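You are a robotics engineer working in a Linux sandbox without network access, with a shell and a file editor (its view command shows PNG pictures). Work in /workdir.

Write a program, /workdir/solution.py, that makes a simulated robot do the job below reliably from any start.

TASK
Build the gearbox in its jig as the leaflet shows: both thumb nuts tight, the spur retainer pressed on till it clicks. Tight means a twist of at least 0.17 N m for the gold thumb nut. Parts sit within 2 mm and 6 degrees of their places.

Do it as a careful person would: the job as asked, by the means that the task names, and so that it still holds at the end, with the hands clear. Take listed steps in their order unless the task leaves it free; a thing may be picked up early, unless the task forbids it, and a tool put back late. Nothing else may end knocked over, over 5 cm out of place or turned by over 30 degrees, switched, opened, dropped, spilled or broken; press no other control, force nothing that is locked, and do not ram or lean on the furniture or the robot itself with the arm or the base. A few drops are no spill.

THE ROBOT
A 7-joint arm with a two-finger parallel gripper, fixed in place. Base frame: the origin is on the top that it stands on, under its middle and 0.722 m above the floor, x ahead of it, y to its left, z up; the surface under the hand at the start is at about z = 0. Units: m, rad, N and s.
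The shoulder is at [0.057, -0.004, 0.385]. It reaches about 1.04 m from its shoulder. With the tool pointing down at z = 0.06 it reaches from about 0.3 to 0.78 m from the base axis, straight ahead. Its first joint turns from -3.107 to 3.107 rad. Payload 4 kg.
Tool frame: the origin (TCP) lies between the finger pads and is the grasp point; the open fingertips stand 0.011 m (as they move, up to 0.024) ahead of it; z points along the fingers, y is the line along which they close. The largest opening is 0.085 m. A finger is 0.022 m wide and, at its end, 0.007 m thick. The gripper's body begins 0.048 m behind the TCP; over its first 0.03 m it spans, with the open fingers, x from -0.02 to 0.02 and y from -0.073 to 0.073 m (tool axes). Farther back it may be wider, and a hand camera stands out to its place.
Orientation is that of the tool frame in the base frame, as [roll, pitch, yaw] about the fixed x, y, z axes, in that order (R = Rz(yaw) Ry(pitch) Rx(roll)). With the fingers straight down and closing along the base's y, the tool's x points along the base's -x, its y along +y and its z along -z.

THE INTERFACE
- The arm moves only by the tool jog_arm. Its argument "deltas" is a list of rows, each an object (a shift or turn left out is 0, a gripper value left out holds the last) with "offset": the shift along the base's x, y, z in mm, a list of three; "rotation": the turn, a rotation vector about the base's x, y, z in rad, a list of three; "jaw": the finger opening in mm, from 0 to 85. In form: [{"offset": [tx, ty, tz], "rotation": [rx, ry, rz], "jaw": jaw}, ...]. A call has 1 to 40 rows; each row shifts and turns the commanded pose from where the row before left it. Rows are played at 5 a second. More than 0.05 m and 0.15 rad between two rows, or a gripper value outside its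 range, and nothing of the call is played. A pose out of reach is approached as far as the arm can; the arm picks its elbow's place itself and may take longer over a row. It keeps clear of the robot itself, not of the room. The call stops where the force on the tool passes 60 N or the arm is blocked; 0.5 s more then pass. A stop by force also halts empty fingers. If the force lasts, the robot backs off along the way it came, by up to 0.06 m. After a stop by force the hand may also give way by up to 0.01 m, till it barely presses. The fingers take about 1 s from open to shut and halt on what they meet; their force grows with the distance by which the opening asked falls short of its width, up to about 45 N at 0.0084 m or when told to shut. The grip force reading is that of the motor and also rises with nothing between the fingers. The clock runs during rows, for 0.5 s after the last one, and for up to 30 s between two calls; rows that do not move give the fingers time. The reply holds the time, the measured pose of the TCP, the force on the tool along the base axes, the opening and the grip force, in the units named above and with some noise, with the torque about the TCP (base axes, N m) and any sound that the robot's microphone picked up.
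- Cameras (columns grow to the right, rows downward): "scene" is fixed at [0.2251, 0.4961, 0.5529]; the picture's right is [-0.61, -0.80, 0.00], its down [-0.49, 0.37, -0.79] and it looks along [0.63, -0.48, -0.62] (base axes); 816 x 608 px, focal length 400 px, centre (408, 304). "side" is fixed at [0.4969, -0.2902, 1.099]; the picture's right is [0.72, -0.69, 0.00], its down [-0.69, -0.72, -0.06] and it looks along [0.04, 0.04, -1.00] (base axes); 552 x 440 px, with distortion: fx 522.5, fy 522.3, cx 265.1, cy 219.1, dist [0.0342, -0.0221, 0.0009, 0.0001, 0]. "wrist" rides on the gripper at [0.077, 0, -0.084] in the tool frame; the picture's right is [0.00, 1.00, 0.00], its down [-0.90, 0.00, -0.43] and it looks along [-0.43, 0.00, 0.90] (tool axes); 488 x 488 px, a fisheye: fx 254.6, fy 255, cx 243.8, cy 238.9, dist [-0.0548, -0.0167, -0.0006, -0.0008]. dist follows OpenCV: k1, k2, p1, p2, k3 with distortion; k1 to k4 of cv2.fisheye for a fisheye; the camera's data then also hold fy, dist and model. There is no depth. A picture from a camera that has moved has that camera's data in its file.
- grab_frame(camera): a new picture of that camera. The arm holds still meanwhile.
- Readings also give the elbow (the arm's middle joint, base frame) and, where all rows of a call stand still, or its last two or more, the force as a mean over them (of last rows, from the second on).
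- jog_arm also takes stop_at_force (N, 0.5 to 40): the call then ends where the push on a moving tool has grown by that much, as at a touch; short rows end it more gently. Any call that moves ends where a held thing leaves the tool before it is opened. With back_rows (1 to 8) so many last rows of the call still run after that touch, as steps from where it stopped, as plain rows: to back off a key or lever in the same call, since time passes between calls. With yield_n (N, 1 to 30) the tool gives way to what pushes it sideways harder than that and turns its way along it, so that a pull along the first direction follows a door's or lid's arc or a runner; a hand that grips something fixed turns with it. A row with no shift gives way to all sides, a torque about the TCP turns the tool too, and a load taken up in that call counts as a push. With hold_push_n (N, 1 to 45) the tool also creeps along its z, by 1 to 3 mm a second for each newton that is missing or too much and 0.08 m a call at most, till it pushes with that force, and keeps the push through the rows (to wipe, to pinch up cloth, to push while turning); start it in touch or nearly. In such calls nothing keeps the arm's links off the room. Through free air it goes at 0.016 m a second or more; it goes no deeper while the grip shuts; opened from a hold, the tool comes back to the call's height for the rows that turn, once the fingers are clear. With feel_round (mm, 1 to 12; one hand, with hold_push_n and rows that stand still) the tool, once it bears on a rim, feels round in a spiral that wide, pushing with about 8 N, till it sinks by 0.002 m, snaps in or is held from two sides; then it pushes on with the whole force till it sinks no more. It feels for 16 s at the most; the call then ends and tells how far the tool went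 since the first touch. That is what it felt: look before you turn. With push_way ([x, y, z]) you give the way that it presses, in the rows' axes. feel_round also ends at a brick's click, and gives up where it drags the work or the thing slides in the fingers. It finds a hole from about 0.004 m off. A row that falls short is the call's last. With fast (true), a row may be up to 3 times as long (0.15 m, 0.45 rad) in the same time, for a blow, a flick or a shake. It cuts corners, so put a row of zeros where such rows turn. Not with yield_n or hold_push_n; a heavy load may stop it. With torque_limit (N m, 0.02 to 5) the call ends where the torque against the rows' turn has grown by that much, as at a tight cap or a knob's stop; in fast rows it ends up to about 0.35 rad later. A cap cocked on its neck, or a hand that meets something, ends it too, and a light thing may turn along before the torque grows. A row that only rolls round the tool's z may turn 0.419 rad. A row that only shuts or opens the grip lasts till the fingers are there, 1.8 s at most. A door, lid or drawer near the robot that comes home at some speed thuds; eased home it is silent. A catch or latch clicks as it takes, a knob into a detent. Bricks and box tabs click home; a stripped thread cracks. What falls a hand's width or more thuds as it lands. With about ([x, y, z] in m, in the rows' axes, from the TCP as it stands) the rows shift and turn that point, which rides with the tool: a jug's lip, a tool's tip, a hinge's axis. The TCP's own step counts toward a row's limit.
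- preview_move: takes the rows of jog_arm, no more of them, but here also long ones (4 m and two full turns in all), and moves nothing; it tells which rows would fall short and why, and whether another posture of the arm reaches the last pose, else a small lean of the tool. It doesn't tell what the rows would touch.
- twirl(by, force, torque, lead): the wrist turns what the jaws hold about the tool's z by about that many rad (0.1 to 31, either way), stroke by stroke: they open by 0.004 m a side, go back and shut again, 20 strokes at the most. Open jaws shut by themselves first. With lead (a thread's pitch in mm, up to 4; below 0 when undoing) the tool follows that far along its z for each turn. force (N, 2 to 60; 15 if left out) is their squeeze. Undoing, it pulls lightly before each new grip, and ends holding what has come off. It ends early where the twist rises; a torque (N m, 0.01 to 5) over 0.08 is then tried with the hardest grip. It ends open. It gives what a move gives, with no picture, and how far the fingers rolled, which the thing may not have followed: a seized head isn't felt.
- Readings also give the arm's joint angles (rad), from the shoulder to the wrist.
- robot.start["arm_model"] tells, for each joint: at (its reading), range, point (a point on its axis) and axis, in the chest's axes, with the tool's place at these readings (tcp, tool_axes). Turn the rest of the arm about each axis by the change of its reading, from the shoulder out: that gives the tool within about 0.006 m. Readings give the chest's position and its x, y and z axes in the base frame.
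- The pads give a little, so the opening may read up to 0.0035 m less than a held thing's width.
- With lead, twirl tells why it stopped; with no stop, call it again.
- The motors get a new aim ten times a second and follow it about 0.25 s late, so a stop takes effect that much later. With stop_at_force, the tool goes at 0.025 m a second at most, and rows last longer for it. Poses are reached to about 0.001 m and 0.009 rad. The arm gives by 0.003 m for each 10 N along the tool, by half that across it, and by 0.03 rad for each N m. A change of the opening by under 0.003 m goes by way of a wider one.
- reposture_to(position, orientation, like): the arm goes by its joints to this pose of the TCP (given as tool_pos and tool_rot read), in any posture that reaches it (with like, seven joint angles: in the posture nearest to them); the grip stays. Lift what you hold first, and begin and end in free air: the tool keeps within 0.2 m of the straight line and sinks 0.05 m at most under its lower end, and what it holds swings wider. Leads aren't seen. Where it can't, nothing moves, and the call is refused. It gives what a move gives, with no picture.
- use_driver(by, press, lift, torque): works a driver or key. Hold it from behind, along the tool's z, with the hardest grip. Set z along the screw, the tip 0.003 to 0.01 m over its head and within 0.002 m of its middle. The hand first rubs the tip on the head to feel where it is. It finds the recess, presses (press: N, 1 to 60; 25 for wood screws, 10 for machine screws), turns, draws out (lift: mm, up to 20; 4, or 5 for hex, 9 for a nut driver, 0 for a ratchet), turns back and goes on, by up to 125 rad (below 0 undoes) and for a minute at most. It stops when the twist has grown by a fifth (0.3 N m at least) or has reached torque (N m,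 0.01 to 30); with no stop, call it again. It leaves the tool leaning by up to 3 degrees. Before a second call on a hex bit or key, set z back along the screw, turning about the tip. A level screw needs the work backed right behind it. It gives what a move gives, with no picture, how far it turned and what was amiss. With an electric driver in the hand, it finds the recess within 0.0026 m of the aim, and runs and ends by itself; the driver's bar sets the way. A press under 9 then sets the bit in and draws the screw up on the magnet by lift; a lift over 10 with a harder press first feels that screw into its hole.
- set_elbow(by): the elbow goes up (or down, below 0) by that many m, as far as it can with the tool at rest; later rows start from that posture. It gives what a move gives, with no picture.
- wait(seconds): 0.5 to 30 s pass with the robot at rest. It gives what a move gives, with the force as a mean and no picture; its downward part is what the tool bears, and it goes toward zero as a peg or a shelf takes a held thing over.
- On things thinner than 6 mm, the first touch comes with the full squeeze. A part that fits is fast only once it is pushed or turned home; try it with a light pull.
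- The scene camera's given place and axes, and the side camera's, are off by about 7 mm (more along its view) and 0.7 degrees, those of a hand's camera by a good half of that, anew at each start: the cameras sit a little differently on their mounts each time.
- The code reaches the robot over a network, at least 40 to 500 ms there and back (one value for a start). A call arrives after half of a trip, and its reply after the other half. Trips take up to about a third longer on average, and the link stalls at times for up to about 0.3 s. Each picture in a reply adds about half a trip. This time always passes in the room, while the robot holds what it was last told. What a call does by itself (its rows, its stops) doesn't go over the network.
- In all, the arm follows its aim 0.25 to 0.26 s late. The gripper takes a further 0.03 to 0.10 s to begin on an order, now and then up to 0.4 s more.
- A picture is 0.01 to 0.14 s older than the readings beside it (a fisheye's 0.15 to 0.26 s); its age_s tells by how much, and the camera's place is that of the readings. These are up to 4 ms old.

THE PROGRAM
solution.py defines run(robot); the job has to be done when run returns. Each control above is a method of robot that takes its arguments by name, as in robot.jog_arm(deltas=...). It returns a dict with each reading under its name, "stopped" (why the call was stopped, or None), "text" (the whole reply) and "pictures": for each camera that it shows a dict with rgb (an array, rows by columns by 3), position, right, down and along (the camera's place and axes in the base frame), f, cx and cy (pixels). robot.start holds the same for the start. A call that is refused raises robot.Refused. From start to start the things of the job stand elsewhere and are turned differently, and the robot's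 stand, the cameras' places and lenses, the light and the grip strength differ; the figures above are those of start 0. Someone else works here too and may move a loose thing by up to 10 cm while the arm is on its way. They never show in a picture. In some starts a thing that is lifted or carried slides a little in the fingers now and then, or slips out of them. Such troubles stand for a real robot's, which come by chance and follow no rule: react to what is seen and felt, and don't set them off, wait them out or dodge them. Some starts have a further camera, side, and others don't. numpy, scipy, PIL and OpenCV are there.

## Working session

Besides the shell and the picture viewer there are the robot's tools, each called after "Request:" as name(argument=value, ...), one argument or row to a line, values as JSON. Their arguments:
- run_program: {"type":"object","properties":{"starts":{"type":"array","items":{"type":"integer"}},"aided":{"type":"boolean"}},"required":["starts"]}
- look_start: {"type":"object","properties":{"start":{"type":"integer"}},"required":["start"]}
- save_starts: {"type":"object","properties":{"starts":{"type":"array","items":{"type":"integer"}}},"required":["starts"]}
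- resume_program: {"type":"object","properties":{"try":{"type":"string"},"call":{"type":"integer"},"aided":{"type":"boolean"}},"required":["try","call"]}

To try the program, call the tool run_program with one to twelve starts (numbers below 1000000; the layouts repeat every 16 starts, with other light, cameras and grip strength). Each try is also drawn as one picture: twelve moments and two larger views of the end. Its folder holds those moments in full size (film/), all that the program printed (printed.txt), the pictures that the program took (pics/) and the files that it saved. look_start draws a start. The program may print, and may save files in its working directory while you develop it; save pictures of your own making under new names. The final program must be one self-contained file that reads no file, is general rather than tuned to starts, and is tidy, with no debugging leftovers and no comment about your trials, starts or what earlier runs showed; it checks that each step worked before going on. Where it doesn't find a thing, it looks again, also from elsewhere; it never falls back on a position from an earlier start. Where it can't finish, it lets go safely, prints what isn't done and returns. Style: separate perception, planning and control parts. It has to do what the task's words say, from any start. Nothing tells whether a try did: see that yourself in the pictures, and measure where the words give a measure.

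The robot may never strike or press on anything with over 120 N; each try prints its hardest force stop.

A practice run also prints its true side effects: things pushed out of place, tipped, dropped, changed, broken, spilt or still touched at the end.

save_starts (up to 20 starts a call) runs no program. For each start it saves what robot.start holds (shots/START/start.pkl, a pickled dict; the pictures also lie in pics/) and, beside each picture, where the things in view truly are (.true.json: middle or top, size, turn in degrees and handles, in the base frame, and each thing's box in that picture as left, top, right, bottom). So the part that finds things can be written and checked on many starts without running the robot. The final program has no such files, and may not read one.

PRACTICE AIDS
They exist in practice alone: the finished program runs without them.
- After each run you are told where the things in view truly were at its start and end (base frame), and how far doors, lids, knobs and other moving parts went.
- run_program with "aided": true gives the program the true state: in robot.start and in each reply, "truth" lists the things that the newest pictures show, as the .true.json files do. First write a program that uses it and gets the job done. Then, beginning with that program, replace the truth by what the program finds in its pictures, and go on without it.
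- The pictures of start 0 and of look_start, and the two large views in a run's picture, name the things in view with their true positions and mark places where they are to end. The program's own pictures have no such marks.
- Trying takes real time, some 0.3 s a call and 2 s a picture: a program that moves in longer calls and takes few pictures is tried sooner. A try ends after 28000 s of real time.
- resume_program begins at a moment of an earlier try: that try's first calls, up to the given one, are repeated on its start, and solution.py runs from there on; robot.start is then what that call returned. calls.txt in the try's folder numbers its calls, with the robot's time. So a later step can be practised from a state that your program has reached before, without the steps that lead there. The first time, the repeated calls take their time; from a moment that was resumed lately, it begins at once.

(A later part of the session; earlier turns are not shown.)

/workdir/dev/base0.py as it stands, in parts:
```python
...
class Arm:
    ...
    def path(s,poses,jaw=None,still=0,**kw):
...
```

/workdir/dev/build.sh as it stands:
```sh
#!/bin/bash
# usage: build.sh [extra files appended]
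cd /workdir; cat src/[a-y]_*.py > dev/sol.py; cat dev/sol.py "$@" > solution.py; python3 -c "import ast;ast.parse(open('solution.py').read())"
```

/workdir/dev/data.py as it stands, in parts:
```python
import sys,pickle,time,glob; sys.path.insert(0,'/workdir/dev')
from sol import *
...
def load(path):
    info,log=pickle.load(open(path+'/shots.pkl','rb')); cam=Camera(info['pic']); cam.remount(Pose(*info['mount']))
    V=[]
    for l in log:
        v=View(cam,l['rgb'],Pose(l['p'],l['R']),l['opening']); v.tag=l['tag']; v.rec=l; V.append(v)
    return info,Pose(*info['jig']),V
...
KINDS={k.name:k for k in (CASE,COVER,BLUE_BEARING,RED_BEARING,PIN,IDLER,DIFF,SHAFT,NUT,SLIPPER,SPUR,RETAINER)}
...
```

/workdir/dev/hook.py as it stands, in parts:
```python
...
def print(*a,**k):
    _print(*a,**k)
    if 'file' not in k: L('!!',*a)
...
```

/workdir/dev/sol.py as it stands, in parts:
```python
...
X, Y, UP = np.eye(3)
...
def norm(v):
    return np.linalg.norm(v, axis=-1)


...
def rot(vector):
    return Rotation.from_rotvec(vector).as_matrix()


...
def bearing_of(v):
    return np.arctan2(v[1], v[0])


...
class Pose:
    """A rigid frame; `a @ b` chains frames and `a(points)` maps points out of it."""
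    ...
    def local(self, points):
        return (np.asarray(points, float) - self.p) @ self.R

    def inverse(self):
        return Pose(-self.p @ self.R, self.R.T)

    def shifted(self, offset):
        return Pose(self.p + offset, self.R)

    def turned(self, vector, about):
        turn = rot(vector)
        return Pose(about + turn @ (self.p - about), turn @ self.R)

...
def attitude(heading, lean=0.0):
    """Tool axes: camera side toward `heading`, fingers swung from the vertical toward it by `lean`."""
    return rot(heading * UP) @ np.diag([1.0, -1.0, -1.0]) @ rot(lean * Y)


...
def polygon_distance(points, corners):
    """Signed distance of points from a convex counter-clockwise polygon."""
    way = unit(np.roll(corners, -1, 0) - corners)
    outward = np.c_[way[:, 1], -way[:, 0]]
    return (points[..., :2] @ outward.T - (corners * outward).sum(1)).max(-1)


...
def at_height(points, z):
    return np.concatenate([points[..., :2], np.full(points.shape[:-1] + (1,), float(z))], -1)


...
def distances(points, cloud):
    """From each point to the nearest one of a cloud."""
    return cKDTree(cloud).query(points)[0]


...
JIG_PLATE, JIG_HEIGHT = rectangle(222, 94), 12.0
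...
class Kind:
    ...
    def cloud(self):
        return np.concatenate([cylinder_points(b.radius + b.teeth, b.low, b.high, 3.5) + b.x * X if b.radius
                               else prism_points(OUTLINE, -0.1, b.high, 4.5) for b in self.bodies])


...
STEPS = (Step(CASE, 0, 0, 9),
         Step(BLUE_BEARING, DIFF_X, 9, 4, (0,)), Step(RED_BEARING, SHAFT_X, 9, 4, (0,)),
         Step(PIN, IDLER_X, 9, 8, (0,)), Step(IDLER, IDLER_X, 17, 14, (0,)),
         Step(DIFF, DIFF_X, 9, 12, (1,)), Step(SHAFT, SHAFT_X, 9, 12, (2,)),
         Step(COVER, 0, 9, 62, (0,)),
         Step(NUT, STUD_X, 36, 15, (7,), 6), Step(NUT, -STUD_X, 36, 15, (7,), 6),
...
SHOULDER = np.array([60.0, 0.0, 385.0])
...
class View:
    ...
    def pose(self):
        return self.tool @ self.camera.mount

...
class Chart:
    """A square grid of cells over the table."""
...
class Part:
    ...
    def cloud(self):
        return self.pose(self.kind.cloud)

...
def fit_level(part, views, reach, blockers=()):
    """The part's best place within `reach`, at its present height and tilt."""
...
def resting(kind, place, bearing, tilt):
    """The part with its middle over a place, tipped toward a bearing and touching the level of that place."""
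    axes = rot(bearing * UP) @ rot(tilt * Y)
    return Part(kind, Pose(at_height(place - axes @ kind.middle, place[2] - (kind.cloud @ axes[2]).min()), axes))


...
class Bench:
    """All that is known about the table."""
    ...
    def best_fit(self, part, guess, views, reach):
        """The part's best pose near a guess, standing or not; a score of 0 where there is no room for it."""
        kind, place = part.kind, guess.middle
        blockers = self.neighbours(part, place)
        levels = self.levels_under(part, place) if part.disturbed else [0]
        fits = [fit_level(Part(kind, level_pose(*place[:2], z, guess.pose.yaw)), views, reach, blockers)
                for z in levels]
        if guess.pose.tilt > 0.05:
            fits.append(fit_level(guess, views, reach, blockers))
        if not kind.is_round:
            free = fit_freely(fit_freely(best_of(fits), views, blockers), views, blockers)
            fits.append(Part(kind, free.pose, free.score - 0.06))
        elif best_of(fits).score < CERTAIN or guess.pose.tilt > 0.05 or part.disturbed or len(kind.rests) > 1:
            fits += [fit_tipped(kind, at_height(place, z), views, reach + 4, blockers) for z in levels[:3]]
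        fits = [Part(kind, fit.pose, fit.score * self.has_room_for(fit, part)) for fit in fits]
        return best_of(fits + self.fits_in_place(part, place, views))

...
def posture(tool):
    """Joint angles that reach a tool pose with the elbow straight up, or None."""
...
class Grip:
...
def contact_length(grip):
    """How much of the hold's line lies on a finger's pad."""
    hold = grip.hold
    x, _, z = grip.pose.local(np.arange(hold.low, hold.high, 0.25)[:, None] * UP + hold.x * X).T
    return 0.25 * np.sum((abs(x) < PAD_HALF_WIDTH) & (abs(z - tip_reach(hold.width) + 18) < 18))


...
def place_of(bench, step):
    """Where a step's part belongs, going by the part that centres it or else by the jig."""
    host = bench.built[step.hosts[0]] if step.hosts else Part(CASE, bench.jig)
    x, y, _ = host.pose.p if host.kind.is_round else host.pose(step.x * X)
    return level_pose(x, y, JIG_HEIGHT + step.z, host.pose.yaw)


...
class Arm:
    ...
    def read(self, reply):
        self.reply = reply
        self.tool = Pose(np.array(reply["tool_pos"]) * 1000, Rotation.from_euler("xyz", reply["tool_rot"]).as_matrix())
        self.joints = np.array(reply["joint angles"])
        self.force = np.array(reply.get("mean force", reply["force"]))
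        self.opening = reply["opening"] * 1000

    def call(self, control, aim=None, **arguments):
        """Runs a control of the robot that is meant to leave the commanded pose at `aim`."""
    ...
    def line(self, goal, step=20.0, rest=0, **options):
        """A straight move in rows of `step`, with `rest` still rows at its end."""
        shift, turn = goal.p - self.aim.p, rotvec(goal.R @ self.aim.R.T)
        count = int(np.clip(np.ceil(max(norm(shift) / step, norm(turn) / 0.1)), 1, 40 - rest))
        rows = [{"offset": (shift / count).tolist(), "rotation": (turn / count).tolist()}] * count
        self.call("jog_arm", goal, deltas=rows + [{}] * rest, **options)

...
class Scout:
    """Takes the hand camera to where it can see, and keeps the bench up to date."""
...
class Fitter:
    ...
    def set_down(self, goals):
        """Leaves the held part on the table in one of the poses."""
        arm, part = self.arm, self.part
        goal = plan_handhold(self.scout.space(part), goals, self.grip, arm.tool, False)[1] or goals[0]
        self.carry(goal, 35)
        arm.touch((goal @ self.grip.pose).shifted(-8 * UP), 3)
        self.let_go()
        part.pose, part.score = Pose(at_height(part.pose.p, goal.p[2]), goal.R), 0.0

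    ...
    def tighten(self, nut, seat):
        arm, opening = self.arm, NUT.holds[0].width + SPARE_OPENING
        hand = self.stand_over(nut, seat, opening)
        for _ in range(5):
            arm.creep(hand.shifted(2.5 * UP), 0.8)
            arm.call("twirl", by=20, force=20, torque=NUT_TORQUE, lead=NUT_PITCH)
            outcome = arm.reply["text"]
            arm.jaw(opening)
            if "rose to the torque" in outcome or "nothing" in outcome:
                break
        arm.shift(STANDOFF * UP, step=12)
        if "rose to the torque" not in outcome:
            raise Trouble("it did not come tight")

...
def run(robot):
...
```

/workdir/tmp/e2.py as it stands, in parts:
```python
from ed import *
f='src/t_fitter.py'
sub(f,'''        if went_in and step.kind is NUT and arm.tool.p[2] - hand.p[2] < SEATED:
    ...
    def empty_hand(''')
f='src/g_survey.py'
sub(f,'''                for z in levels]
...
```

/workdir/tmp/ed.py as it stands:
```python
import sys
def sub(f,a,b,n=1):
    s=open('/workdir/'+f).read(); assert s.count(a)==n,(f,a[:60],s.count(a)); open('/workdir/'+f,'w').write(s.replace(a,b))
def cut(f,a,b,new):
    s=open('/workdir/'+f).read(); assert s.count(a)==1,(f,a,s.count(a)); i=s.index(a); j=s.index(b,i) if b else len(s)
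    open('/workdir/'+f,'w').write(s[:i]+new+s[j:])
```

View /workdir/tmp/m.png

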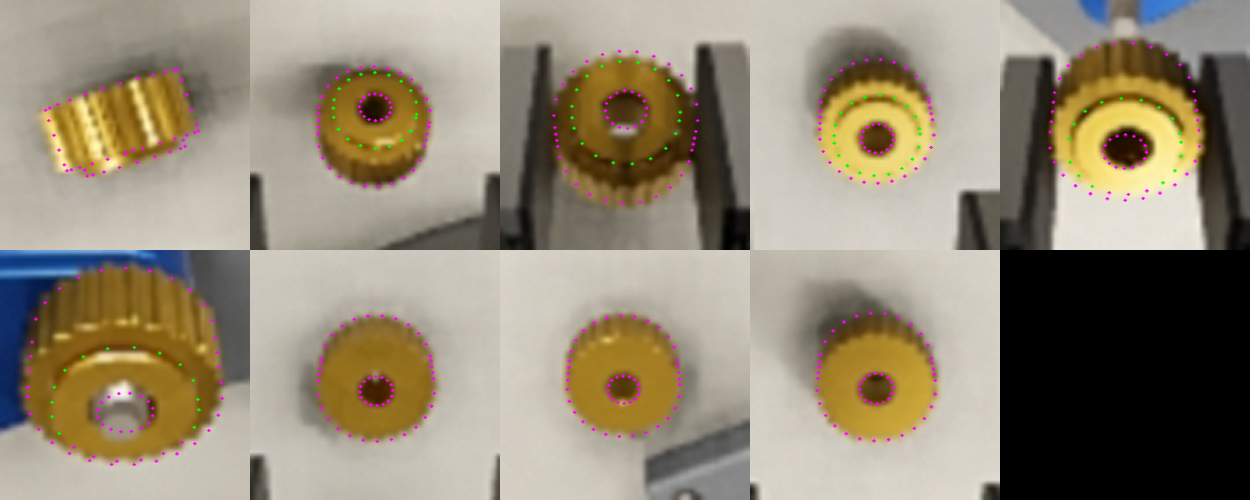

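```bash
cd /workdir && cat > tmp/e4.py <<'E'
from ed import *
f='src/g_survey.py'
sub(f,'''            fits.append(fit_level(guess, views, reach, blockers))
''','''            unchanged = fit_level(guess, views, reach, blockers)
            fits.append(Part(kind, unchanged.pose, unchanged.score * (1.12 if guess.pose.tilt > 1 else 0.96)))
''')
f='src/t_fitter.py'
sub(f,"part.pose, part.score = Pose(at_height(part.pose.p, goal.p[2]), goal.R), 0.0","part.pose, part.score, part.disturbed = Pose(at_height(part.pose.p, goal.p[2]), goal.R), 0.0, False")
E
cd tmp && python3 e4.py && cd .. && dev/build.sh dev/hook.py && cat > dev/mock.py <<'E'
# kinematic mock: python3 dev/mock.py [drop probability] [seed] [layouts...]
import sys; sys.path.insert(0,'/workdir/dev')
from data import *
import sol
from scipy.spatial import Delaunay
W=pickle.load(open('/workdir/tmp/worlds.pkl','rb'))
PD=float(sys.argv[1]) if len(sys.argv)>1 else 0; rng=np.random.default_rng(int(sys.argv[2]) if len(sys.argv)>2 else 0)
class Robot:
    class Refused(Exception): pass
    def __init__(s,start): s.start=start; s.tool=None; s.open=85.; s.held=None; s.t=0; s.roll=0; s.log=[]; s.n=0
    def reply(s,stopped=None,text=''):
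        q=posture(s.tool); s.q=s.q if q is None else q; s.n+=1
        if q is None: s.log.append('NOPOSTURE')
        return dict(tool_pos=s.tool.p/1000,tool_rot=Rotation.from_matrix(s.tool.R).as_euler('xyz'),force=[0,0,0],opening=s.open/1000,stopped=stopped,text=text or stopped or '',**{'joint angles':s.q})
    def wait(s,seconds): return s.reply()
    def grab_frame(s,camera): return s.start
    def twirl(s,**k):
        s.roll+=1; s.open=32; s.tool=s.tool.turned(.3*UP,s.tool.p) if posture(s.tool.turned(.3*UP,s.tool.p)) is not None else s.tool
        return s.reply(None,'rose to the torque' if s.roll%3==0 else '')
    def reposture_to(s,position,orientation,like):
        old=s.tool; s.tool=Pose(np.array(position)*1000,Rotation.from_euler('xyz',orientation).as_matrix())
        if s.held and rng.random()<PD:
            p=s.held[0]; k=p.kind; tilt=rng.choice([0,*k.rests]) if k.is_round else 0
            for i in range(200):
                c=old.p+(s.tool.p-old.p)*rng.random()+rng.normal(size=3)*(15+i/3); on=polygon_distance(B.jig.local(c),JIG_PLATE)<0
                f=resting(k,at_height(c,12*on),rng.random()*6.28,tilt)
                if distances(f.cloud[f.cloud[:,2]>12*on+3],B.cloud(p)).min()>2.5: break
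            p.true=f.pose; s.held=None; s.open=0; s.log.append('DROP %s t%.0f %s'%(k.name,np.degrees(tilt),B.jig.local(c)[:2].round())); return s.reply('the held thing left the tool')
        return s.reply()
    def jog_arm(s,deltas,stop_at_force=None,hold_push_n=None,**k):
        assert 1<=len(deltas)<=40
        for d in deltas:
            assert norm(d.get('offset',[0]*3))<=50 and norm(d.get('rotation',[0]*3))<=.15
            s.tool=Pose(s.tool.p+d.get('offset',0),rot(d.get('rotation',[0,0,0]))@s.tool.R)
            if 'jaw' in d:
                if s.held: s.held[0].true=s.tool@s.held[1]; s.held=None
                s.open=d['jaw']
                if not s.open:
                    for p in B.parts:
                        for h in p.kind.holds:
                            g=Grip(h,p.true.inverse()@s.tool)
                            if p not in B.built and contact_length(g)>2 and abs(g.pose.local(h.x*X)[1])<2 and abs(A.opening-h.width-10)<2: s.held=(p,s.tool.inverse()@p.true); s.open=h.width; g.lean>.01 and s.log.append('%s lean%.0f/%.0f w%d'%(p.kind.name,np.degrees(g.lean),180-np.degrees(s.tool.tilt),h.width))
            if s.held and stop_at_force:
                p=s.held[0]; P=s.tool@s.held[1]; st=STEPS[len(B.built)]
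                floor=12+st.z+st.proud if norm((P.p-place_of(B,st).p)[:2])<3 else 0
                low=P(p.kind.cloud)[:,2].min()
                if low<floor: s.tool=s.tool.shifted((floor-low)*UP); return s.reply('touch')
        return s.reply(None,'click' if hold_push_n else '')
def near(kind,pose,r): return [Part(kind,p.true,.6) for p in B.parts if p.kind is kind and norm((p.true(kind.middle)-pose(kind.middle))[:2])<r]
sol.fit_level=lambda part,v,r,b=():([Part(part.kind,part.pose.shifted(at_height(f.middle-part.middle,0)),.6) for f in near(part.kind,part.pose,r)] or [Part(part.kind,part.pose)])[0]
sol.fit_held=lambda p,v:p
sol.prominence=lambda p,v:p.score
sol.Mosaic=lambda *a:None
Bench.best_fit=lambda s,p,g,v,r:(near(p.kind,g.pose,r) or [Part(p.kind,g.pose)])[0]
Bench.sightings=lambda s,p,m,v:[Part(p.kind,p.true,.5)]
sol.print=lambda *a:R.log.append('!! '+a[0]) if 'slipped' not in a[0] else 0
def mapb(self):
    global B,A; B=self.bench; A=self.arm; B.obstacles=w['ob']; B.fixtures=w['fx']; B.jig=jig=Pose(*w['jig']); self.floor=0
    B.parts=[Part(KINDS[n],Pose(p,R),.5) for n,p,R in w['parts']]; self.overview=[1]
    for p in B.parts: p.true=p.pose
    g=Chart(jig.p,500,12).xy.reshape(-1,2); B.bare_table=at_height(g[Delaunay(np.array([p.pose.p[:2] for p in B.parts]+[[0,0]])).find_simplex(g)>=0],0)
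    R.tool=Pose(jig.p+180*UP,attitude(bearing_of(jig.p-SHOULDER))); A.call('wait',seconds=1)
Scout.map_bench=mapb
for s,w in W.items():
    if sys.argv[3:] and str(s) not in sys.argv[3:]: continue
    R=Robot(pickle.load(open('/workdir/shots/0/start.pkl','rb'))); t0=time.time(); sol.run(R)
    print(s,'%.0fs %d calls'%(time.time()-t0,R.n),' | '.join(R.log),flush=True)
E
timeout 550 python3 dev/mock.py 2>&1 | cut -c1-700
```

```text
0 14s 402 calls differential gear lean10/10 w12 | top shaft lean20/20 w8 | gold thumb nut lean55/55 w22 | yellow spur gear lean10/10 w53 | !! The gearbox is built.
1 13s 371 calls differential gear lean10/10 w12 | small red bearing lean10/10 w22 | yellow spur gear lean20/20 w53 | spur retainer lean40/40 w16 | !! The gearbox is built.
2 14s 420 calls differential gear lean30/30 w12 | top shaft lean10/10 w8 | gold thumb nut lean10/10 w22 | slipper plate lean50/50 w38 | !! The gearbox is built.
3 13s 396 calls idler gear lean10/10 w31 | top shaft lean30/30 w8 | yellow spur gear lean20/20 w53 | !! The gearbox is built.
5 9s 393 calls differential gear lean10/10 w12 | gold thumb nut lean20/20 w22 | slipper plate lean40/40 w38 | yellow spur gear lean20/20 w53 | !! The gearbox is built.
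6 11s 374 calls idler pin lean30/30 w8 | idler gear lean20/20 w31 | differential gear lean30/30 w12 | gearbox cover lean10/10 w59 | slipper plate lean10/10 w38 | !! The gearbox is built.
7 11s 367 calls top shaft lean10/10 w8 | yellow spur gear lean20/20 w53 | !! The gearbox is built.
9 18s 435 calls idler pin lean10/10 w8 | idler gear lean30/30 w31 | differential gear lean10/10 w12 | top shaft lean90/20 w8 | top shaft lean40/59 w8 | gold thumb nut lean30/30 w22 | large blue bearing lean20/20 w28 | slipper plate lean20/20 w38 | yellow spur gear lean10/10 w53 | !! The gearbox is built.
10 11s 392 calls idler gear lean10/10 w31 | differential gear lean10/10 w12 | gold thumb nut lean10/10 w22 | !! The gearbox is built.
11 11s 418 calls idler pin lean30/30 w8 | idler gear lean40/40 w31 | differential gear lean20/11 w12 | gold thumb nut lean20/20 w22 | slipper plate lean40/40 w38 | yellow spur gear lean20/20 w53 | !! The gearbox is built.
13 10s 391 calls idler gear lean10/10 w31 | differential gear lean20/20 w12 | gold thumb nut lean20/20 w22 | !! The gearbox is built.
14 10s 371 calls differential gear lean20/20 w12 | slipper plate lean40/40 w38 | yellow spur gear lean10/10 w53 | !! The gearbox is built.
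```

```bash
cd /workdir && dev/build.sh dev/hook.py && (nice -n 15 sh -c 'for s in 1 2 3; do OMP_NUM_THREADS=1 python3 dev/mock.py 0.15 $s; done' > tmp/mock_drop.txt 2>&1 &)
```

```text
(no output)
```

Request:
run_program(
  starts=[0,1,2,3,5,6,7,9,10,11,13,14],
  aided=true,
)

```text
start 0: the program ran to its end; ended at 1036 s after 485 calls; force stops 0; side effects: none; picture: runs/014_start0/film.png
truly, at the start (base frame, m): gearbox case middle [0.661, -0.125, 0.026], turned -28.0 degrees; small red bearing middle [0.529, -0.005, 0.004], turned -92.0 degrees; large blue bearing middle [0.34, -0.088, 0.004], turned 179.0 degrees; small red bearing middle [0.347, -0.026, 0.004], turned -150.0 degrees; large blue bearing middle [0.495, -0.24, 0.004], turned 83.0 degrees; idler pin middle [0.583, -0.036, 0.011], turned -126.0 degrees; top shaft middle [0.72, -0.465, 0.031], turned -32.0 degrees; differential gear middle [0.716, -0.358, 0.021], turned -55.0 degrees; idler gear middle [0.617, -0.43, 0.006], turned 4.0 degrees; gearbox cover middle [0.447, 0.082, 0.016], turned -50.0 degrees; slipper plate middle [0.591, -0.317, 0.004], turned -59.0 degrees; yellow spur gear middle [0.749, -0.269, 0.004], turned 108.0 degrees; gold thumb nut middle [0.553, -0.442, 0.006], turned -175.0 degrees; gold thumb nut middle [0.991, -0.21, 0.006], turned 83.0 degrees; spur retainer middle [0.423, -0.093, 0.007], turned -64.0 degrees
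truly, at the end (base frame, m): gearbox case middle [0.597, -0.172, 0.042], turned -53.0 degrees; small red bearing middle [0.577, -0.145, 0.032], turned -110.0 degrees; large blue bearing middle [0.34, -0.088, 0.004], turned 179.0 degrees; small red bearing middle [0.347, -0.026, 0.004], turned -150.0 degrees; large blue bearing middle [0.617, -0.198, 0.028], turned 70.0 degrees; idler pin middle [0.593, -0.167, 0.037], turned -134.0 degrees; top shaft middle [0.578, -0.146, 0.058], turned -14.0 degrees; differential gear middle [0.618, -0.2, 0.045], turned -65.0 degrees; idler gear middle [0.593, -0.167, 0.04], turned -45.0 degrees; gearbox cover middle [0.597, -0.172, 0.041], turned -53.0 degrees; slipper plate middle [0.591, -0.317, 0.004], turned -59.0 degrees; yellow spur gear middle [0.749, -0.269, 0.004], turned 108.0 degrees; gold thumb nut middle [0.644, -0.235, 0.058], turned -54.0 degrees; gold thumb nut middle [0.991, -0.21, 0.006], turned 83.0 degrees; spur retainer middle [0.423, -0.093, 0.007], turned -64.0 degrees
gold thumb nut: it did not come tight
Stopped because the gold thumb nut was not found. Not built in: gold thumb nut, gold thumb nut, large blue bearing, small red bearing, slipper plate, yellow spur gear, spur retainer.

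start 1: the program ran to its end; ended at 1550 s after 712 calls; force stops 0; side effects: none; picture: runs/014_start1/film.png
truly, at the start (base frame, m): gearbox case middle [0.142, 0.614, 0.026], turned 45.0 degrees; small red bearing middle [0.221, 0.328, 0.004], turned 161.0 degrees; large blue bearing middle [0.171, 0.287, 0.004], turned -69.0 degrees; small red bearing middle [0.05, 0.271, 0.004], turned 104.0 degrees; large blue bearing middle [0.039, 0.393, 0.004], turned 73.0 degrees; top shaft middle [0.136, 0.393, 0.031], turned 98.0 degrees; differential gear middle [0.386, 0.666, 0.021], turned -54.0 degrees; idler gear middle [0.25, 0.398, 0.006], turned 52.0 degrees; gearbox cover middle [0.268, 0.242, 0.016], turned -121.0 degrees; slipper plate middle [0.421, 0.542, 0.004], turned 136.0 degrees; yellow spur gear middle [0.417, 0.74, 0.004], turned -41.0 degrees; gold thumb nut middle [0.481, 0.472, 0.006], turned -71.0 degrees; gold thumb nut middle [0.309, 0.655, 0.006], turned -98.0 degrees; spur retainer middle [-0.017, 0.254, 0.007], turned -76.0 degrees; new rotor middle [-0.127, 0.247, 0.057], turned 45.0 degrees; gearbox leaflet middle [0.054, 0.765, 0.133], turned 48.0 degrees
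truly, at the end (base frame, m): gearbox case middle [0.245, 0.521, 0.038], turned 45.0 degrees; small red bearing middle [0.221, 0.497, 0.025], turned 122.0 degrees; large blue bearing middle [0.268, 0.545, 0.052], turned -58.0 degrees; small red bearing middle [0.221, 0.497, 0.052], turned 89.0 degrees; large blue bearing middle [0.267, 0.545, 0.025], turned 71.0 degrees; top shaft middle [0.22, 0.497, 0.052], turned 100.0 degrees; differential gear middle [0.267, 0.545, 0.042], turned -59.0 degrees; idler gear middle [0.239, 0.517, 0.035], turned -2.0 degrees; gearbox cover middle [0.245, 0.522, 0.036], turned 45.0 degrees; slipper plate middle [0.221, 0.497, 0.06], turned -179.0 degrees; yellow spur gear middle [0.22, 0.497, 0.068], turned -33.0 degrees; gold thumb nut middle [0.19, 0.467, 0.054], turned -100.0 degrees; gold thumb nut middle [0.299, 0.576, 0.054], turned -103.0 degrees; spur retainer middle [0.22, 0.497, 0.079], turned -42.0 degrees; gearbox leaflet middle [0.054, 0.765, 0.133], turned 48.0 degrees
gold thumb nut: it did not go into its place
gold thumb nut: it did not come tight
small red bearing: it did not go into its place
spur retainer: it is not seen in its place
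The gearbox is built.

start 2: the program ran to its end; ended at 1055 s after 539 calls; force stops 0; side effects: none; picture: runs/014_start2/film.png
truly, at the start (base frame, m): gearbox case middle [0.65, -0.198, 0.026], turned -24.0 degrees; small red bearing middle [0.395, -0.243, 0.004], turned 91.0 degrees; large blue bearing middle [0.299, -0.196, 0.004], turned -94.0 degrees; small red bearing middle [0.309, -0.395, 0.004], turned -169.0 degrees; large blue bearing middle [0.424, -0.192, 0.004], turned 33.0 degrees; top shaft middle [0.634, -0.52, 0.031], turned 56.0 degrees; differential gear middle [0.801, -0.468, 0.021], turned 52.0 degrees; idler gear middle [0.623, -0.456, 0.006], turned 59.0 degrees; gearbox cover middle [0.472, -0.047, 0.016], turned 148.0 degrees; slipper plate middle [0.849, -0.533, 0.004], turned 36.0 degrees; yellow spur gear middle [0.525, -0.488, 0.004], turned 135.0 degrees; gold thumb nut middle [0.498, -0.336, 0.006], turned -115.0 degrees; gold thumb nut middle [0.725, -0.34, 0.006], turned 11.0 degrees; spur retainer middle [0.433, -0.368, 0.007], turned -147.0 degrees
truly, at the end (base frame, m): gearbox case middle [0.595, -0.315, 0.042], turned -51.0 degrees; small red bearing middle [0.574, -0.288, 0.031], turned 99.0 degrees; large blue bearing middle [0.299, -0.196, 0.004], turned -94.0 degrees; small red bearing middle [0.309, -0.395, 0.004], turned -169.0 degrees; large blue bearing middle [0.616, -0.34, 0.028], turned 21.0 degrees; top shaft middle [0.573, -0.291, 0.058], turned 62.0 degrees; differential gear middle [0.615, -0.342, 0.045], turned 48.0 degrees; idler gear middle [0.59, -0.31, 0.04], turned 130.0 degrees; gearbox cover middle [0.594, -0.315, 0.041], turned -51.0 degrees; slipper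 plate middle [0.849, -0.533, 0.004], turned 36.0 degrees; yellow spur gear middle [0.525, -0.488, 0.004], turned 135.0 degrees; gold thumb nut middle [0.642, -0.377, 0.058], turned 5.0 degrees; gold thumb nut middle [0.725, -0.34, 0.006], turned 11.0 degrees; spur retainer middle [0.433, -0.368, 0.007], turned -147.0 degrees; gearbox leaflet middle [0.843, -0.121, 0.133], turned -44.0 degrees
gearbox cover: it did not go into its place
gold thumb nut: it did not come tight
Stopped because the gold thumb nut was not found. Not built in: gold thumb nut, gold thumb nut, large blue bearing, small red bearing, slipper plate, yellow spur gear, spur retainer.

start 3: the program ran to its end; ended at 1576 s after 636 calls; force stops 0; side effects: none; picture: runs/014_start3/film.png
truly, at the start (base frame, m): gearbox case middle [0.079, -0.648, 0.026], turned -153.0 degrees; small red bearing middle [0.329, -0.36, 0.004], turned -104.0 degrees; large blue bearing middle [0.12, -0.362, 0.004], turned 42.0 degrees; small red bearing middle [0.339, -0.434, 0.004], turned 130.0 degrees; large blue bearing middle [0.256, -0.714, 0.004], turned -133.0 degrees; idler pin middle [0.351, -0.537, 0.011], turned -83.0 degrees; top shaft middle [0.274, -0.839, 0.031], turned -75.0 degrees; differential gear middle [0.311, -0.595, 0.021], turned -104.0 degrees; idler gear middle [0.312, -0.692, 0.006], turned 27.0 degrees; gearbox cover middle [0.26, -0.263, 0.016], turned -172.0 degrees; slipper plate middle [0.062, -0.43, 0.004], turned -96.0 degrees; yellow spur gear middle [0.176, -0.791, 0.004], turned -14.0 degrees; gold thumb nut middle [0.199, -0.695, 0.006], turned -108.0 degrees; gold thumb nut middle [0.156, -0.491, 0.006], turned 20.0 degrees; spur retainer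 middle [0.096, -0.307, 0.007], turned -95.0 degrees
truly, at the end (base frame, m): gearbox case middle [0.245, -0.542, 0.038], turned -91.0 degrees; small red bearing middle [0.245, -0.508, 0.052], turned -100.0 degrees; large blue bearing middle [0.245, -0.575, 0.052], turned 16.0 degrees; small red bearing middle [0.246, -0.508, 0.025], turned 120.0 degrees; large blue bearing middle [0.245, -0.575, 0.025], turned -132.0 degrees; idler pin middle [0.245, -0.535, 0.032], turned -84.0 degrees; top shaft middle [0.246, -0.508, 0.052], turned -46.0 degrees; differential gear middle [0.245, -0.575, 0.042], turned -103.0 degrees; idler gear middle [0.245, -0.535, 0.035], turned 29.0 degrees; gearbox cover middle [0.245, -0.542, 0.036], turned -91.0 degrees; slipper plate middle [0.245, -0.508, 0.06], turned -106.0 degrees; yellow spur gear middle [0.246, -0.508, 0.068], turned -11.0 degrees; gold thumb nut middle [0.246, -0.465, 0.054], turned -133.0 degrees; gold thumb nut middle [0.244, -0.619, 0.054], turned 21.0 degrees; spur retainer middle [0.246, -0.508, 0.079], turned -85.0 degrees; gearbox leaflet middle [0.527, -0.661, 0.133], turned -83.0 degrees
The gearbox is built.

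start 5: the program ran to its end; ended at 1303 s after 644 calls; force stops 0; side effects: none; picture: runs/014_start5/film.png
truly, at the start (base frame, m): gearbox case middle [0.724, -0.12, 0.026], turned -41.0 degrees; small red bearing middle [0.342, -0.196, 0.004], turned -129.0 degrees; large blue bearing middle [0.52, 0.117, 0.004], turned -146.0 degrees; small red bearing middle [0.54, -0.258, 0.004], turned -40.0 degrees; large blue bearing middle [0.372, -0.327, 0.004], turned -112.0 degrees; idler pin middle [0.494, -0.233, 0.011], turned -106.0 degrees; top shaft middle [0.509, -0.315, 0.031], turned 123.0 degrees; differential gear middle [0.799, -0.28, 0.021], turned -72.0 degrees; idler gear middle [0.58, -0.44, 0.006], turned 119.0 degrees; gearbox cover middle [0.455, -0.01, 0.016], turned 108.0 degrees; slipper plate middle [0.789, -0.553, 0.004], turned 102.0 degrees; yellow spur gear middle [0.745, -0.424, 0.004], turned -16.0 degrees; gold thumb nut middle [0.683, -0.532, 0.006], turned -121.0 degrees; gold thumb nut middle [0.573, -0.366, 0.006], turned 90.0 degrees; spur retainer middle [0.455, -0.28, 0.007], turned 150.0 degrees
truly, at the end (base frame, m): gearbox case middle [0.627, -0.209, 0.038], turned -45.0 degrees; large blue bearing middle [0.651, -0.232, 0.052], turned -142.0 degrees; small red bearing middle [0.604, -0.186, 0.025], turned -40.0 degrees; large blue bearing middle [0.651, -0.232, 0.025], turned -104.0 degrees; idler pin middle [0.623, -0.204, 0.032], turned -107.0 degrees; top shaft middle [0.604, -0.186, 0.052], turned 120.0 degrees; differential gear middle [0.651, -0.232, 0.042], turned -71.0 degrees; idler gear middle [0.623, -0.204, 0.035], turned 179.0 degrees; gearbox cover middle [0.628, -0.209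, 0.036], turned -45.0 degrees; slipper plate middle [0.604, -0.186, 0.06], turned 107.0 degrees; yellow spur gear middle [0.604, -0.186, 0.068], turned -15.0 degrees; gold thumb nut middle [0.573, -0.155, 0.054], turned -130.0 degrees; gold thumb nut middle [0.682, -0.264, 0.054], turned 79.0 degrees; spur retainer middle [0.604, -0.186, 0.079], turned 146.0 degrees; gearbox leaflet middle [0.889, -0.072, 0.133], turned -44.0 degrees
small red bearing: it slipped out of the fingers
The gearbox is built.

start 6: the program ran to its end; ended at 1443 s after 667 calls; force stops 0; side effects: none; picture: runs/014_start6/film.png
truly, at the start (base frame, m): gearbox case middle [0.332, -0.467, 0.026], turned -87.0 degrees; small red bearing middle [-0.028, -0.384, 0.004], turned 115.0 degrees; large blue bearing middle [0.276, -0.274, 0.004], turned -149.0 degrees; small red bearing middle [0.266, -0.41, 0.004], turned -175.0 degrees; large blue bearing middle [-0.002, -0.315, 0.004], turned 174.0 degrees; idler pin middle [0.177, -0.843, 0.011], turned -134.0 degrees; top shaft middle [0.262, -0.521, 0.031], turned 139.0 degrees; differential gear middle [0.417, -0.764, 0.021], turned -92.0 degrees; idler gear middle [0.243, -0.782, 0.006], turned -93.0 degrees; gearbox cover middle [0.184, -0.263, 0.016], turned 109.0 degrees; slipper plate middle [0.127, -0.777, 0.004], turned 63.0 degrees; yellow spur gear middle [-0.003, -0.515, 0.004], turned 41.0 degrees; gold thumb nut middle [0.095, -0.517, 0.006], turned 61.0 degrees; gold thumb nut middle [0.179, -0.675, 0.006], turned 158.0 degrees; spur retainer middle [0.048, -0.403, 0.007], turned 156.0 degrees
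truly, at the end (base frame, m): gearbox case middle [0.195, -0.492, 0.038], turned -91.0 degrees; small red bearing middle [0.196, -0.457, 0.052], turned 119.0 degrees; large blue bearing middle [0.194, -0.524, 0.025], turned -150.0 degrees; small red bearing middle [0.196, -0.457, 0.025], turned 149.0 degrees; large blue bearing middle [0.194, -0.524, 0.052], turned 148.0 degrees; idler pin middle [0.195, -0.485, 0.032], turned -131.0 degrees; top shaft middle [0.196, -0.457, 0.052], turned 161.0 degrees; differential gear middle [0.194, -0.524, 0.042], turned -122.0 degrees; idler gear middle [0.195, -0.485, 0.035], turned -108.0 degrees; gearbox cover middle [0.195, -0.492, 0.036], turned -91.0 degrees; slipper plate middle [0.196, -0.457, 0.06], turned 65.0 degrees; yellow spur gear middle [0.196, -0.457, 0.068], turned 70.0 degrees; gold thumb nut middle [0.194, -0.569, 0.054], turned 47.0 degrees; gold thumb nut middle [0.196, -0.415, 0.054], turned 107.0 degrees; spur retainer middle [0.196, -0.457, 0.079], turned 162.0 degrees; gearbox leaflet middle [0.492, -0.496, 0.133], turned -90.0 degrees
large blue bearing: it is not where it was seen
yellow spur gear: it did not go into its place
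The gearbox is built.

start 7: the program ran to its end; ended at 665 s after 415 calls; force stops 0; side effects: none; picture: runs/014_start7/film.png
truly, at the start (base frame, m): gearbox case middle [0.493, 0.397, 0.026], turned -18.0 degrees; small red bearing middle [0.372, 0.183, 0.004], turned 116.0 degrees; large blue bearing middle [0.472, 0.216, 0.004], turned 136.0 degrees; small red bearing middle [0.152, 0.302, 0.004], turned 105.0 degrees; large blue bearing middle [0.221, 0.303, 0.004], turned -149.0 degrees; top shaft middle [0.771, 0.208, 0.031], turned 30.0 degrees; differential gear middle [0.681, 0.095, 0.021], turned 63.0 degrees; idler gear middle [0.626, 0.349, 0.006], turned -80.0 degrees; gearbox cover middle [0.248, 0.466, 0.016], turned 2.0 degrees; slipper plate middle [0.655, 0.232, 0.004], turned 33.0 degrees; yellow spur gear middle [0.784, 0.389, 0.004], turned 38.0 degrees; gold thumb nut middle [0.563, 0.152, 0.006], turned -67.0 degrees; gold thumb nut middle [0.706, 0.341, 0.006], turned 95.0 degrees; spur retainer middle [0.292, 0.124, 0.007], turned 158.0 degrees; new rotor middle [-0.015, 0.365, 0.057], turned 0.0 degrees; gearbox leaflet middle [0.457, 0.61, 0.133], turned 0.0 degrees
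truly, at the end (base frame, m): gearbox case middle [0.449, 0.088, 0.026], turned 4.0 degrees; small red bearing middle [0.409, 0.091, 0.023], turned -137.0 degrees; large blue bearing middle [0.483, 0.092, 0.013], turned 155.0 degrees; small red bearing middle [0.152, 0.302, 0.004], turned 105.0 degrees; large blue bearing middle [0.221, 0.303, 0.004], turned -149.0 degrees; top shaft middle [0.422, 0.069, 0.016], turned 10.0 degrees; differential gear middle [0.483, 0.092, 0.03], turned 92.0 degrees; idler gear middle [0.442, 0.088, 0.023], turned -47.0 degrees; gearbox cover middle [0.436, 0.03, 0.024], turned 19.0 degrees; slipper plate middle [0.655, 0.232, 0.004], turned 33.0 degrees; yellow spur gear middle [0.784, 0.389, 0.004], turned 38.0 degrees; gold thumb nut middle [0.563, 0.152, 0.006], turned -67.0 degrees; gold thumb nut middle [0.706, 0.341, 0.006], turned 95.0 degrees; spur retainer middle [0.292, 0.124, 0.007], turned 158.0 degrees
gearbox cover: it did not go into its place
Stopped because the gearbox cover was not found. Not built in: gearbox cover, gold thumb nut, gold thumb nut, large blue bearing, small red bearing, slipper plate, yellow spur gear, spur retainer.

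start 9: the program ran to its end; ended at 1390 s after 676 calls; force stops 0; side effects: none; picture: runs/014_start9/film.png
truly, at the start (base frame, m): gearbox case middle [0.419, 0.238, 0.026], turned 112.0 degrees; small red bearing middle [0.357, 0.465, 0.004], turned -78.0 degrees; large blue bearing middle [0.163, 0.197, 0.004], turned 128.0 degrees; small red bearing middle [0.138, 0.417, 0.004], turned 151.0 degrees; large blue bearing middle [0.18, 0.324, 0.004], turned 105.0 degrees; idler pin middle [0.221, 0.181, 0.011], turned 67.0 degrees; top shaft middle [0.329, -0.019, 0.008], turned 93.0 degrees; differential gear middle [0.299, 0.087, 0.021], turned -3.0 degrees; idler gear middle [0.133, 0.13, 0.006], turned 138.0 degrees; gearbox cover middle [0.381, 0.561, 0.016], turned -27.0 degrees; slipper plate middle [0.225, 0.061, 0.004], turned 40.0 degrees; yellow spur gear middle [0.251, -0.065, 0.004], turned 16.0 degrees; gold thumb nut middle [0.354, 0.085, 0.006], turned -124.0 degrees; gold thumb nut middle [0.176, -0.028, 0.006], turned -144.0 degrees; spur retainer middle [0.192, 0.379, 0.007], turned -108.0 degrees; gearbox leaflet middle [0.609, 0.259, 0.133], turned -88.0 degrees
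truly, at the end (base frame, m): gearbox case middle [0.295, 0.259, 0.038], turned -90.0 degrees; small red bearing middle [0.295, 0.293, 0.025], turned -92.0 degrees; large blue bearing middle [0.295, 0.227, 0.052], turned 120.0 degrees; small red bearing middle [0.295, 0.294, 0.052], turned 150.0 degrees; large blue bearing middle [0.295, 0.227, 0.025], turned 96.0 degrees; top shaft middle [0.296, 0.294, 0.052], turned 88.0 degrees; differential gear middle [0.295, 0.227, 0.042], turned -7.0 degrees; idler gear middle [0.295, 0.266, 0.035], turned 100.0 degrees; gearbox cover middle [0.295, 0.259, 0.036], turned -90.0 degrees; slipper plate middle [0.296, 0.293, 0.06], turned 60.0 degrees; yellow spur gear middle [0.296, 0.293, 0.068], turned 5.0 degrees; gold thumb nut middle [0.295, 0.182, 0.054], turned 168.0 degrees; gold thumb nut middle [0.295, 0.336, 0.054], turned 152.0 degrees; spur retainer middle [0.296, 0.294, 0.079], turned -83.0 degrees; gearbox leaflet middle [0.609, 0.259, 0.133], turned -88.0 degrees
top shaft: the fingers did not get hold of it
The gearbox is built.

start 10: the program ran to its end; ended at 1183 s after 640 calls; force stops 0; side effects: none; picture: runs/014_start10/film.png
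truly, at the start (base frame, m): gearbox case middle [0.524, -0.088, 0.026], turned -134.0 degrees; small red bearing middle [0.469, 0.168, 0.004], turned 175.0 degrees; large blue bearing middle [0.586, 0.088, 0.004], turned -158.0 degrees; small red bearing middle [0.282, 0.113, 0.004], turned -178.0 degrees; large blue bearing middle [0.583, 0.244, 0.004], turned -121.0 degrees; top shaft middle [0.259, -0.365, 0.031], turned 48.0 degrees; differential gear middle [0.211, -0.189, 0.021], turned -41.0 degrees; idler gear middle [0.258, -0.017, 0.006], turned 56.0 degrees; gearbox cover middle [0.451, 0.308, 0.016], turned 51.0 degrees; slipper plate middle [0.415, 0.145, 0.004], turned -123.0 degrees; yellow spur gear middle [0.179, -0.255, 0.004], turned -135.0 degrees; gold thumb nut middle [0.273, -0.12, 0.006], turned -148.0 degrees; gold thumb nut middle [0.472, -0.219, 0.006], turned 39.0 degrees; spur retainer middle [0.482, 0.099, 0.007], turned -145.0 degrees; new rotor middle [0.764, 0.247, 0.057], turned -135.0 degrees; end bell middle [0.803, 0.4, 0.09], turned -135.0 degrees
truly, at the end (base frame, m): gearbox case middle [0.347, 0.262, 0.026], turned -81.0 degrees; small red bearing middle [0.469, 0.168, 0.004], turned 175.0 degrees; large blue bearing middle [0.352, 0.228, 0.013], turned -111.0 degrees; small red bearing middle [0.342, 0.296, 0.013], turned -100.0 degrees; large blue bearing middle [0.583, 0.244, 0.004], turned -121.0 degrees; idler pin middle [0.28, 0.073, 0.004], turned 139.0 degrees; top shaft middle [0.342, 0.296, 0.04], turned 102.0 degrees; differential gear middle [0.353, 0.226, 0.032], turned 19.0 degrees; idler gear middle [0.347, 0.26, 0.023], turned 83.0 degrees; gearbox cover middle [0.347, 0.262, 0.043], turned -81.0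 degrees; slipper plate middle [0.415, 0.145, 0.004], turned -123.0 degrees; yellow spur gear middle [0.179, -0.255, 0.004], turned -135.0 degrees; gold thumb nut middle [0.273, -0.12, 0.006], turned -148.0 degrees; gold thumb nut middle [0.472, -0.219, 0.006], turned 39.0 degrees; spur retainer middle [0.482, 0.099, 0.007], turned -145.0 degrees
idler gear: it did not go into its place
idler gear: it did not go into its place
gearbox cover: it did not go into its place
gearbox cover: it did not go into its place
Stopped because the gearbox cover was not found. Not built in: gearbox cover, gold thumb nut, gold thumb nut, large blue bearing, small red bearing, slipper plate, yellow spur gear, spur retainer.

start 11: the program ran to its end; ended at 1619 s after 810 calls; force stops 0; side effects: none; picture: runs/014_start11/film.png
truly, at the start (base frame, m): gearbox case middle [0.686, -0.074, 0.026], turned 144.0 degrees; small red bearing middle [0.42, -0.257, 0.004], turned -83.0 degrees; large blue bearing middle [0.48, -0.049, 0.004], turned -93.0 degrees; small red bearing middle [0.396, -0.187, 0.004], turned 162.0 degrees; large blue bearing middle [0.572, -0.278, 0.004], turned 88.0 degrees; idler pin middle [0.859, -0.386, 0.011], turned 108.0 degrees; top shaft middle [0.534, -0.316, 0.031], turned -5.0 degrees; differential gear middle [0.719, -0.308, 0.021], turned 49.0 degrees; idler gear middle [0.893, -0.411, 0.006], turned -47.0 degrees; gearbox cover middle [0.537, 0.077, 0.016], turned -61.0 degrees; slipper plate middle [0.822, -0.461, 0.004], turned 163.0 degrees; yellow spur gear middle [0.794, -0.327, 0.004], turned 124.0 degrees; gold thumb nut middle [0.567, -0.384, 0.006], turned -35.0 degrees; gold thumb nut middle [0.747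, -0.437, 0.006], turned 48.0 degrees; spur retainer middle [0.423, -0.029, 0.007], turned -105.0 degrees
truly, at the end (base frame, m): gearbox case middle [0.627, -0.21, 0.038], turned -46.0 degrees; small red bearing middle [0.603, -0.186, 0.025], turned -90.0 degrees; large blue bearing middle [0.651, -0.234, 0.052], turned -97.0 degrees; small red bearing middle [0.603, -0.186, 0.052], turned 164.0 degrees; large blue bearing middle [0.65, -0.234, 0.025], turned 94.0 degrees; idler pin middle [0.622, -0.205, 0.032], turned 116.0 degrees; top shaft middle [0.603, -0.186, 0.052], turned 3.0 degrees; differential gear middle [0.65, -0.234, 0.042], turned 89.0 degrees; idler gear middle [0.622, -0.205, 0.035], turned -51.0 degrees; gearbox cover middle [0.627, -0.21, 0.036], turned -46.0 degrees; slipper plate middle [0.603, -0.186, 0.06], turned 164.0 degrees; yellow spur gear middle [0.603, -0.186, 0.068], turned 119.0 degrees; gold thumb nut middle [0.681, -0.265, 0.054], turned -35.0 degrees; gold thumb nut middle [0.573, -0.155, 0.054], turned 34.0 degrees; spur retainer middle [0.603, -0.186, 0.079], turned -109.0 degrees; gearbox leaflet middle [0.845, 0.023, 0.133], turned -46.0 degrees
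The gearbox is built.

start 13: the program ran to its end; ended at 1407 s after 659 calls; force stops 0; side effects: none; picture: runs/014_start13/film.png
truly, at the start (base frame, m): gearbox case middle [0.422, 0.292, 0.026], turned -77.0 degrees; small red bearing middle [0.172, 0.315, 0.004], turned 55.0 degrees; large blue bearing middle [0.37, 0.493, 0.004], turned -168.0 degrees; small red bearing middle [0.186, 0.544, 0.004], turned -40.0 degrees; large blue bearing middle [0.22, 0.333, 0.004], turned 84.0 degrees; idler pin middle [0.305, 0.102, 0.011], turned -14.0 degrees; top shaft middle [0.197, 0.22, 0.031], turned 76.0 degrees; differential gear middle [0.211, 0.046, 0.021], turned 62.0 degrees; idler gear middle [0.254, -0.052, 0.006], turned -16.0 degrees; gearbox cover middle [0.446, 0.489, 0.016], turned 88.0 degrees; slipper plate middle [0.1, 0.295, 0.004], turned 72.0 degrees; yellow spur gear middle [0.328, 0.025, 0.004], turned 170.0 degrees; gold thumb nut middle [0.4, -0.075, 0.006], turned -32.0 degrees; gold thumb nut middle [0.197, -0.076, 0.006], turned -40.0 degrees; spur retainer middle [0.388, 0.618, 0.007], turned 112.0 degrees; new rotor middle [0.365, 0.715, 0.057], turned -90.0 degrees
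truly, at the end (base frame, m): gearbox case middle [0.295, 0.259, 0.038], turned -90.0 degrees; small red bearing middle [0.295, 0.293, 0.025], turned 32.0 degrees; large blue bearing middle [0.295, 0.226, 0.052], turned -179.0 degrees; small red bearing middle [0.295, 0.293, 0.052], turned -33.0 degrees; large blue bearing middle [0.295, 0.226, 0.025], turned 57.0 degrees; idler pin middle [0.295, 0.266, 0.032], turned -25.0 degrees; top shaft middle [0.296, 0.293, 0.052], turned 84.0 degrees; differential gear middle [0.295, 0.226, 0.042], turned 46.0 degrees; idler gear middle [0.295, 0.266, 0.035], turned -12.0 degrees; gearbox cover middle [0.295, 0.259, 0.036], turned -90.0 degrees; slipper plate middle [0.295, 0.293, 0.06], turned 56.0 degrees; yellow spur gear middle [0.295, 0.293, 0.068], turned 166.0 degrees; gold thumb nut middle [0.295, 0.336, 0.054], turned -57.0 degrees; gold thumb nut middle [0.294, 0.182, 0.054], turned -91.0 degrees; spur retainer middle [0.296, 0.293, 0.079], turned 111.0 degrees; gearbox leaflet middle [0.603, 0.261, 0.133], turned -89.0 degrees
idler pin: it did not go into its place
The gearbox is built.

start 14: the program ran to its end; ended at 812 s after 460 calls; force stops 0; side effects: none; picture: runs/014_start14/film.png
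truly, at the start (base frame, m): gearbox case middle [0.684, -0.064, 0.026], turned -44.0 degrees; small red bearing middle [0.365, -0.296, 0.004], turned 61.0 degrees; large blue bearing middle [0.717, -0.275, 0.004], turned -126.0 degrees; small red bearing middle [0.403, 0.014, 0.004], turned 129.0 degrees; large blue bearing middle [0.409, -0.083, 0.004], turned 87.0 degrees; idler pin middle [0.453, -0.298, 0.011], turned 4.0 degrees; top shaft middle [0.545, -0.495, 0.031], turned 116.0 degrees; differential gear middle [0.788, -0.324, 0.021], turned 17.0 degrees; idler gear middle [0.68, -0.333, 0.006], turned 109.0 degrees; gearbox cover middle [0.51, 0.078, 0.016], turned -178.0 degrees; slipper plate middle [0.824, -0.448, 0.004], turned -128.0 degrees; yellow spur gear middle [0.697, -0.436, 0.004], turned -134.0 degrees; gold thumb nut middle [0.49, -0.27, 0.006], turned 112.0 degrees; gold thumb nut middle [0.463, -0.222, 0.006], turned 79.0 degrees; spur retainer middle [0.28, -0.168, 0.007], turned 145.0 degrees; gearbox leaflet middle [0.791, 0.081, 0.133], turned -44.0 degrees
truly, at the end (base frame, m): gearbox case middle [0.374, -0.112, 0.026], turned -79.0 degrees; small red bearing middle [0.367, -0.078, 0.013], turned 8.0 degrees; large blue bearing middle [0.434, -0.377, 0.004], turned -120.0 degrees; small red bearing middle [0.403, 0.014, 0.004], turned 129.0 degrees; large blue bearing middle [0.381, -0.145, 0.013], turned 41.0 degrees; idler pin middle [0.502, -0.256, 0.004], turned -118.0 degrees; top shaft middle [0.367, -0.078, 0.04], turned 82.0 degrees; differential gear middle [0.381, -0.148, 0.032], turned 8.0 degrees; idler gear middle [0.375, -0.113, 0.023], turned 25.0 degrees; gearbox cover middle [0.374, -0.112, 0.043],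 turned -79.0 degrees; slipper plate middle [0.824, -0.448, 0.004], turned -128.0 degrees; yellow spur gear middle [0.697, -0.436, 0.004], turned -134.0 degrees; gold thumb nut middle [0.49, -0.27, 0.006], turned 112.0 degrees; gold thumb nut middle [0.463, -0.222, 0.006], turned 79.0 degrees; spur retainer middle [0.28, -0.168, 0.007], turned 145.0 degrees
large blue bearing: it did not go into its place
gearbox cover: it did not go into its place
Stopped because the gearbox cover was not found. Not built in: gearbox cover, gold thumb nut, gold thumb nut, large blue bearing, small red bearing, slipper plate, yellow spur gear, spur retainer.
```

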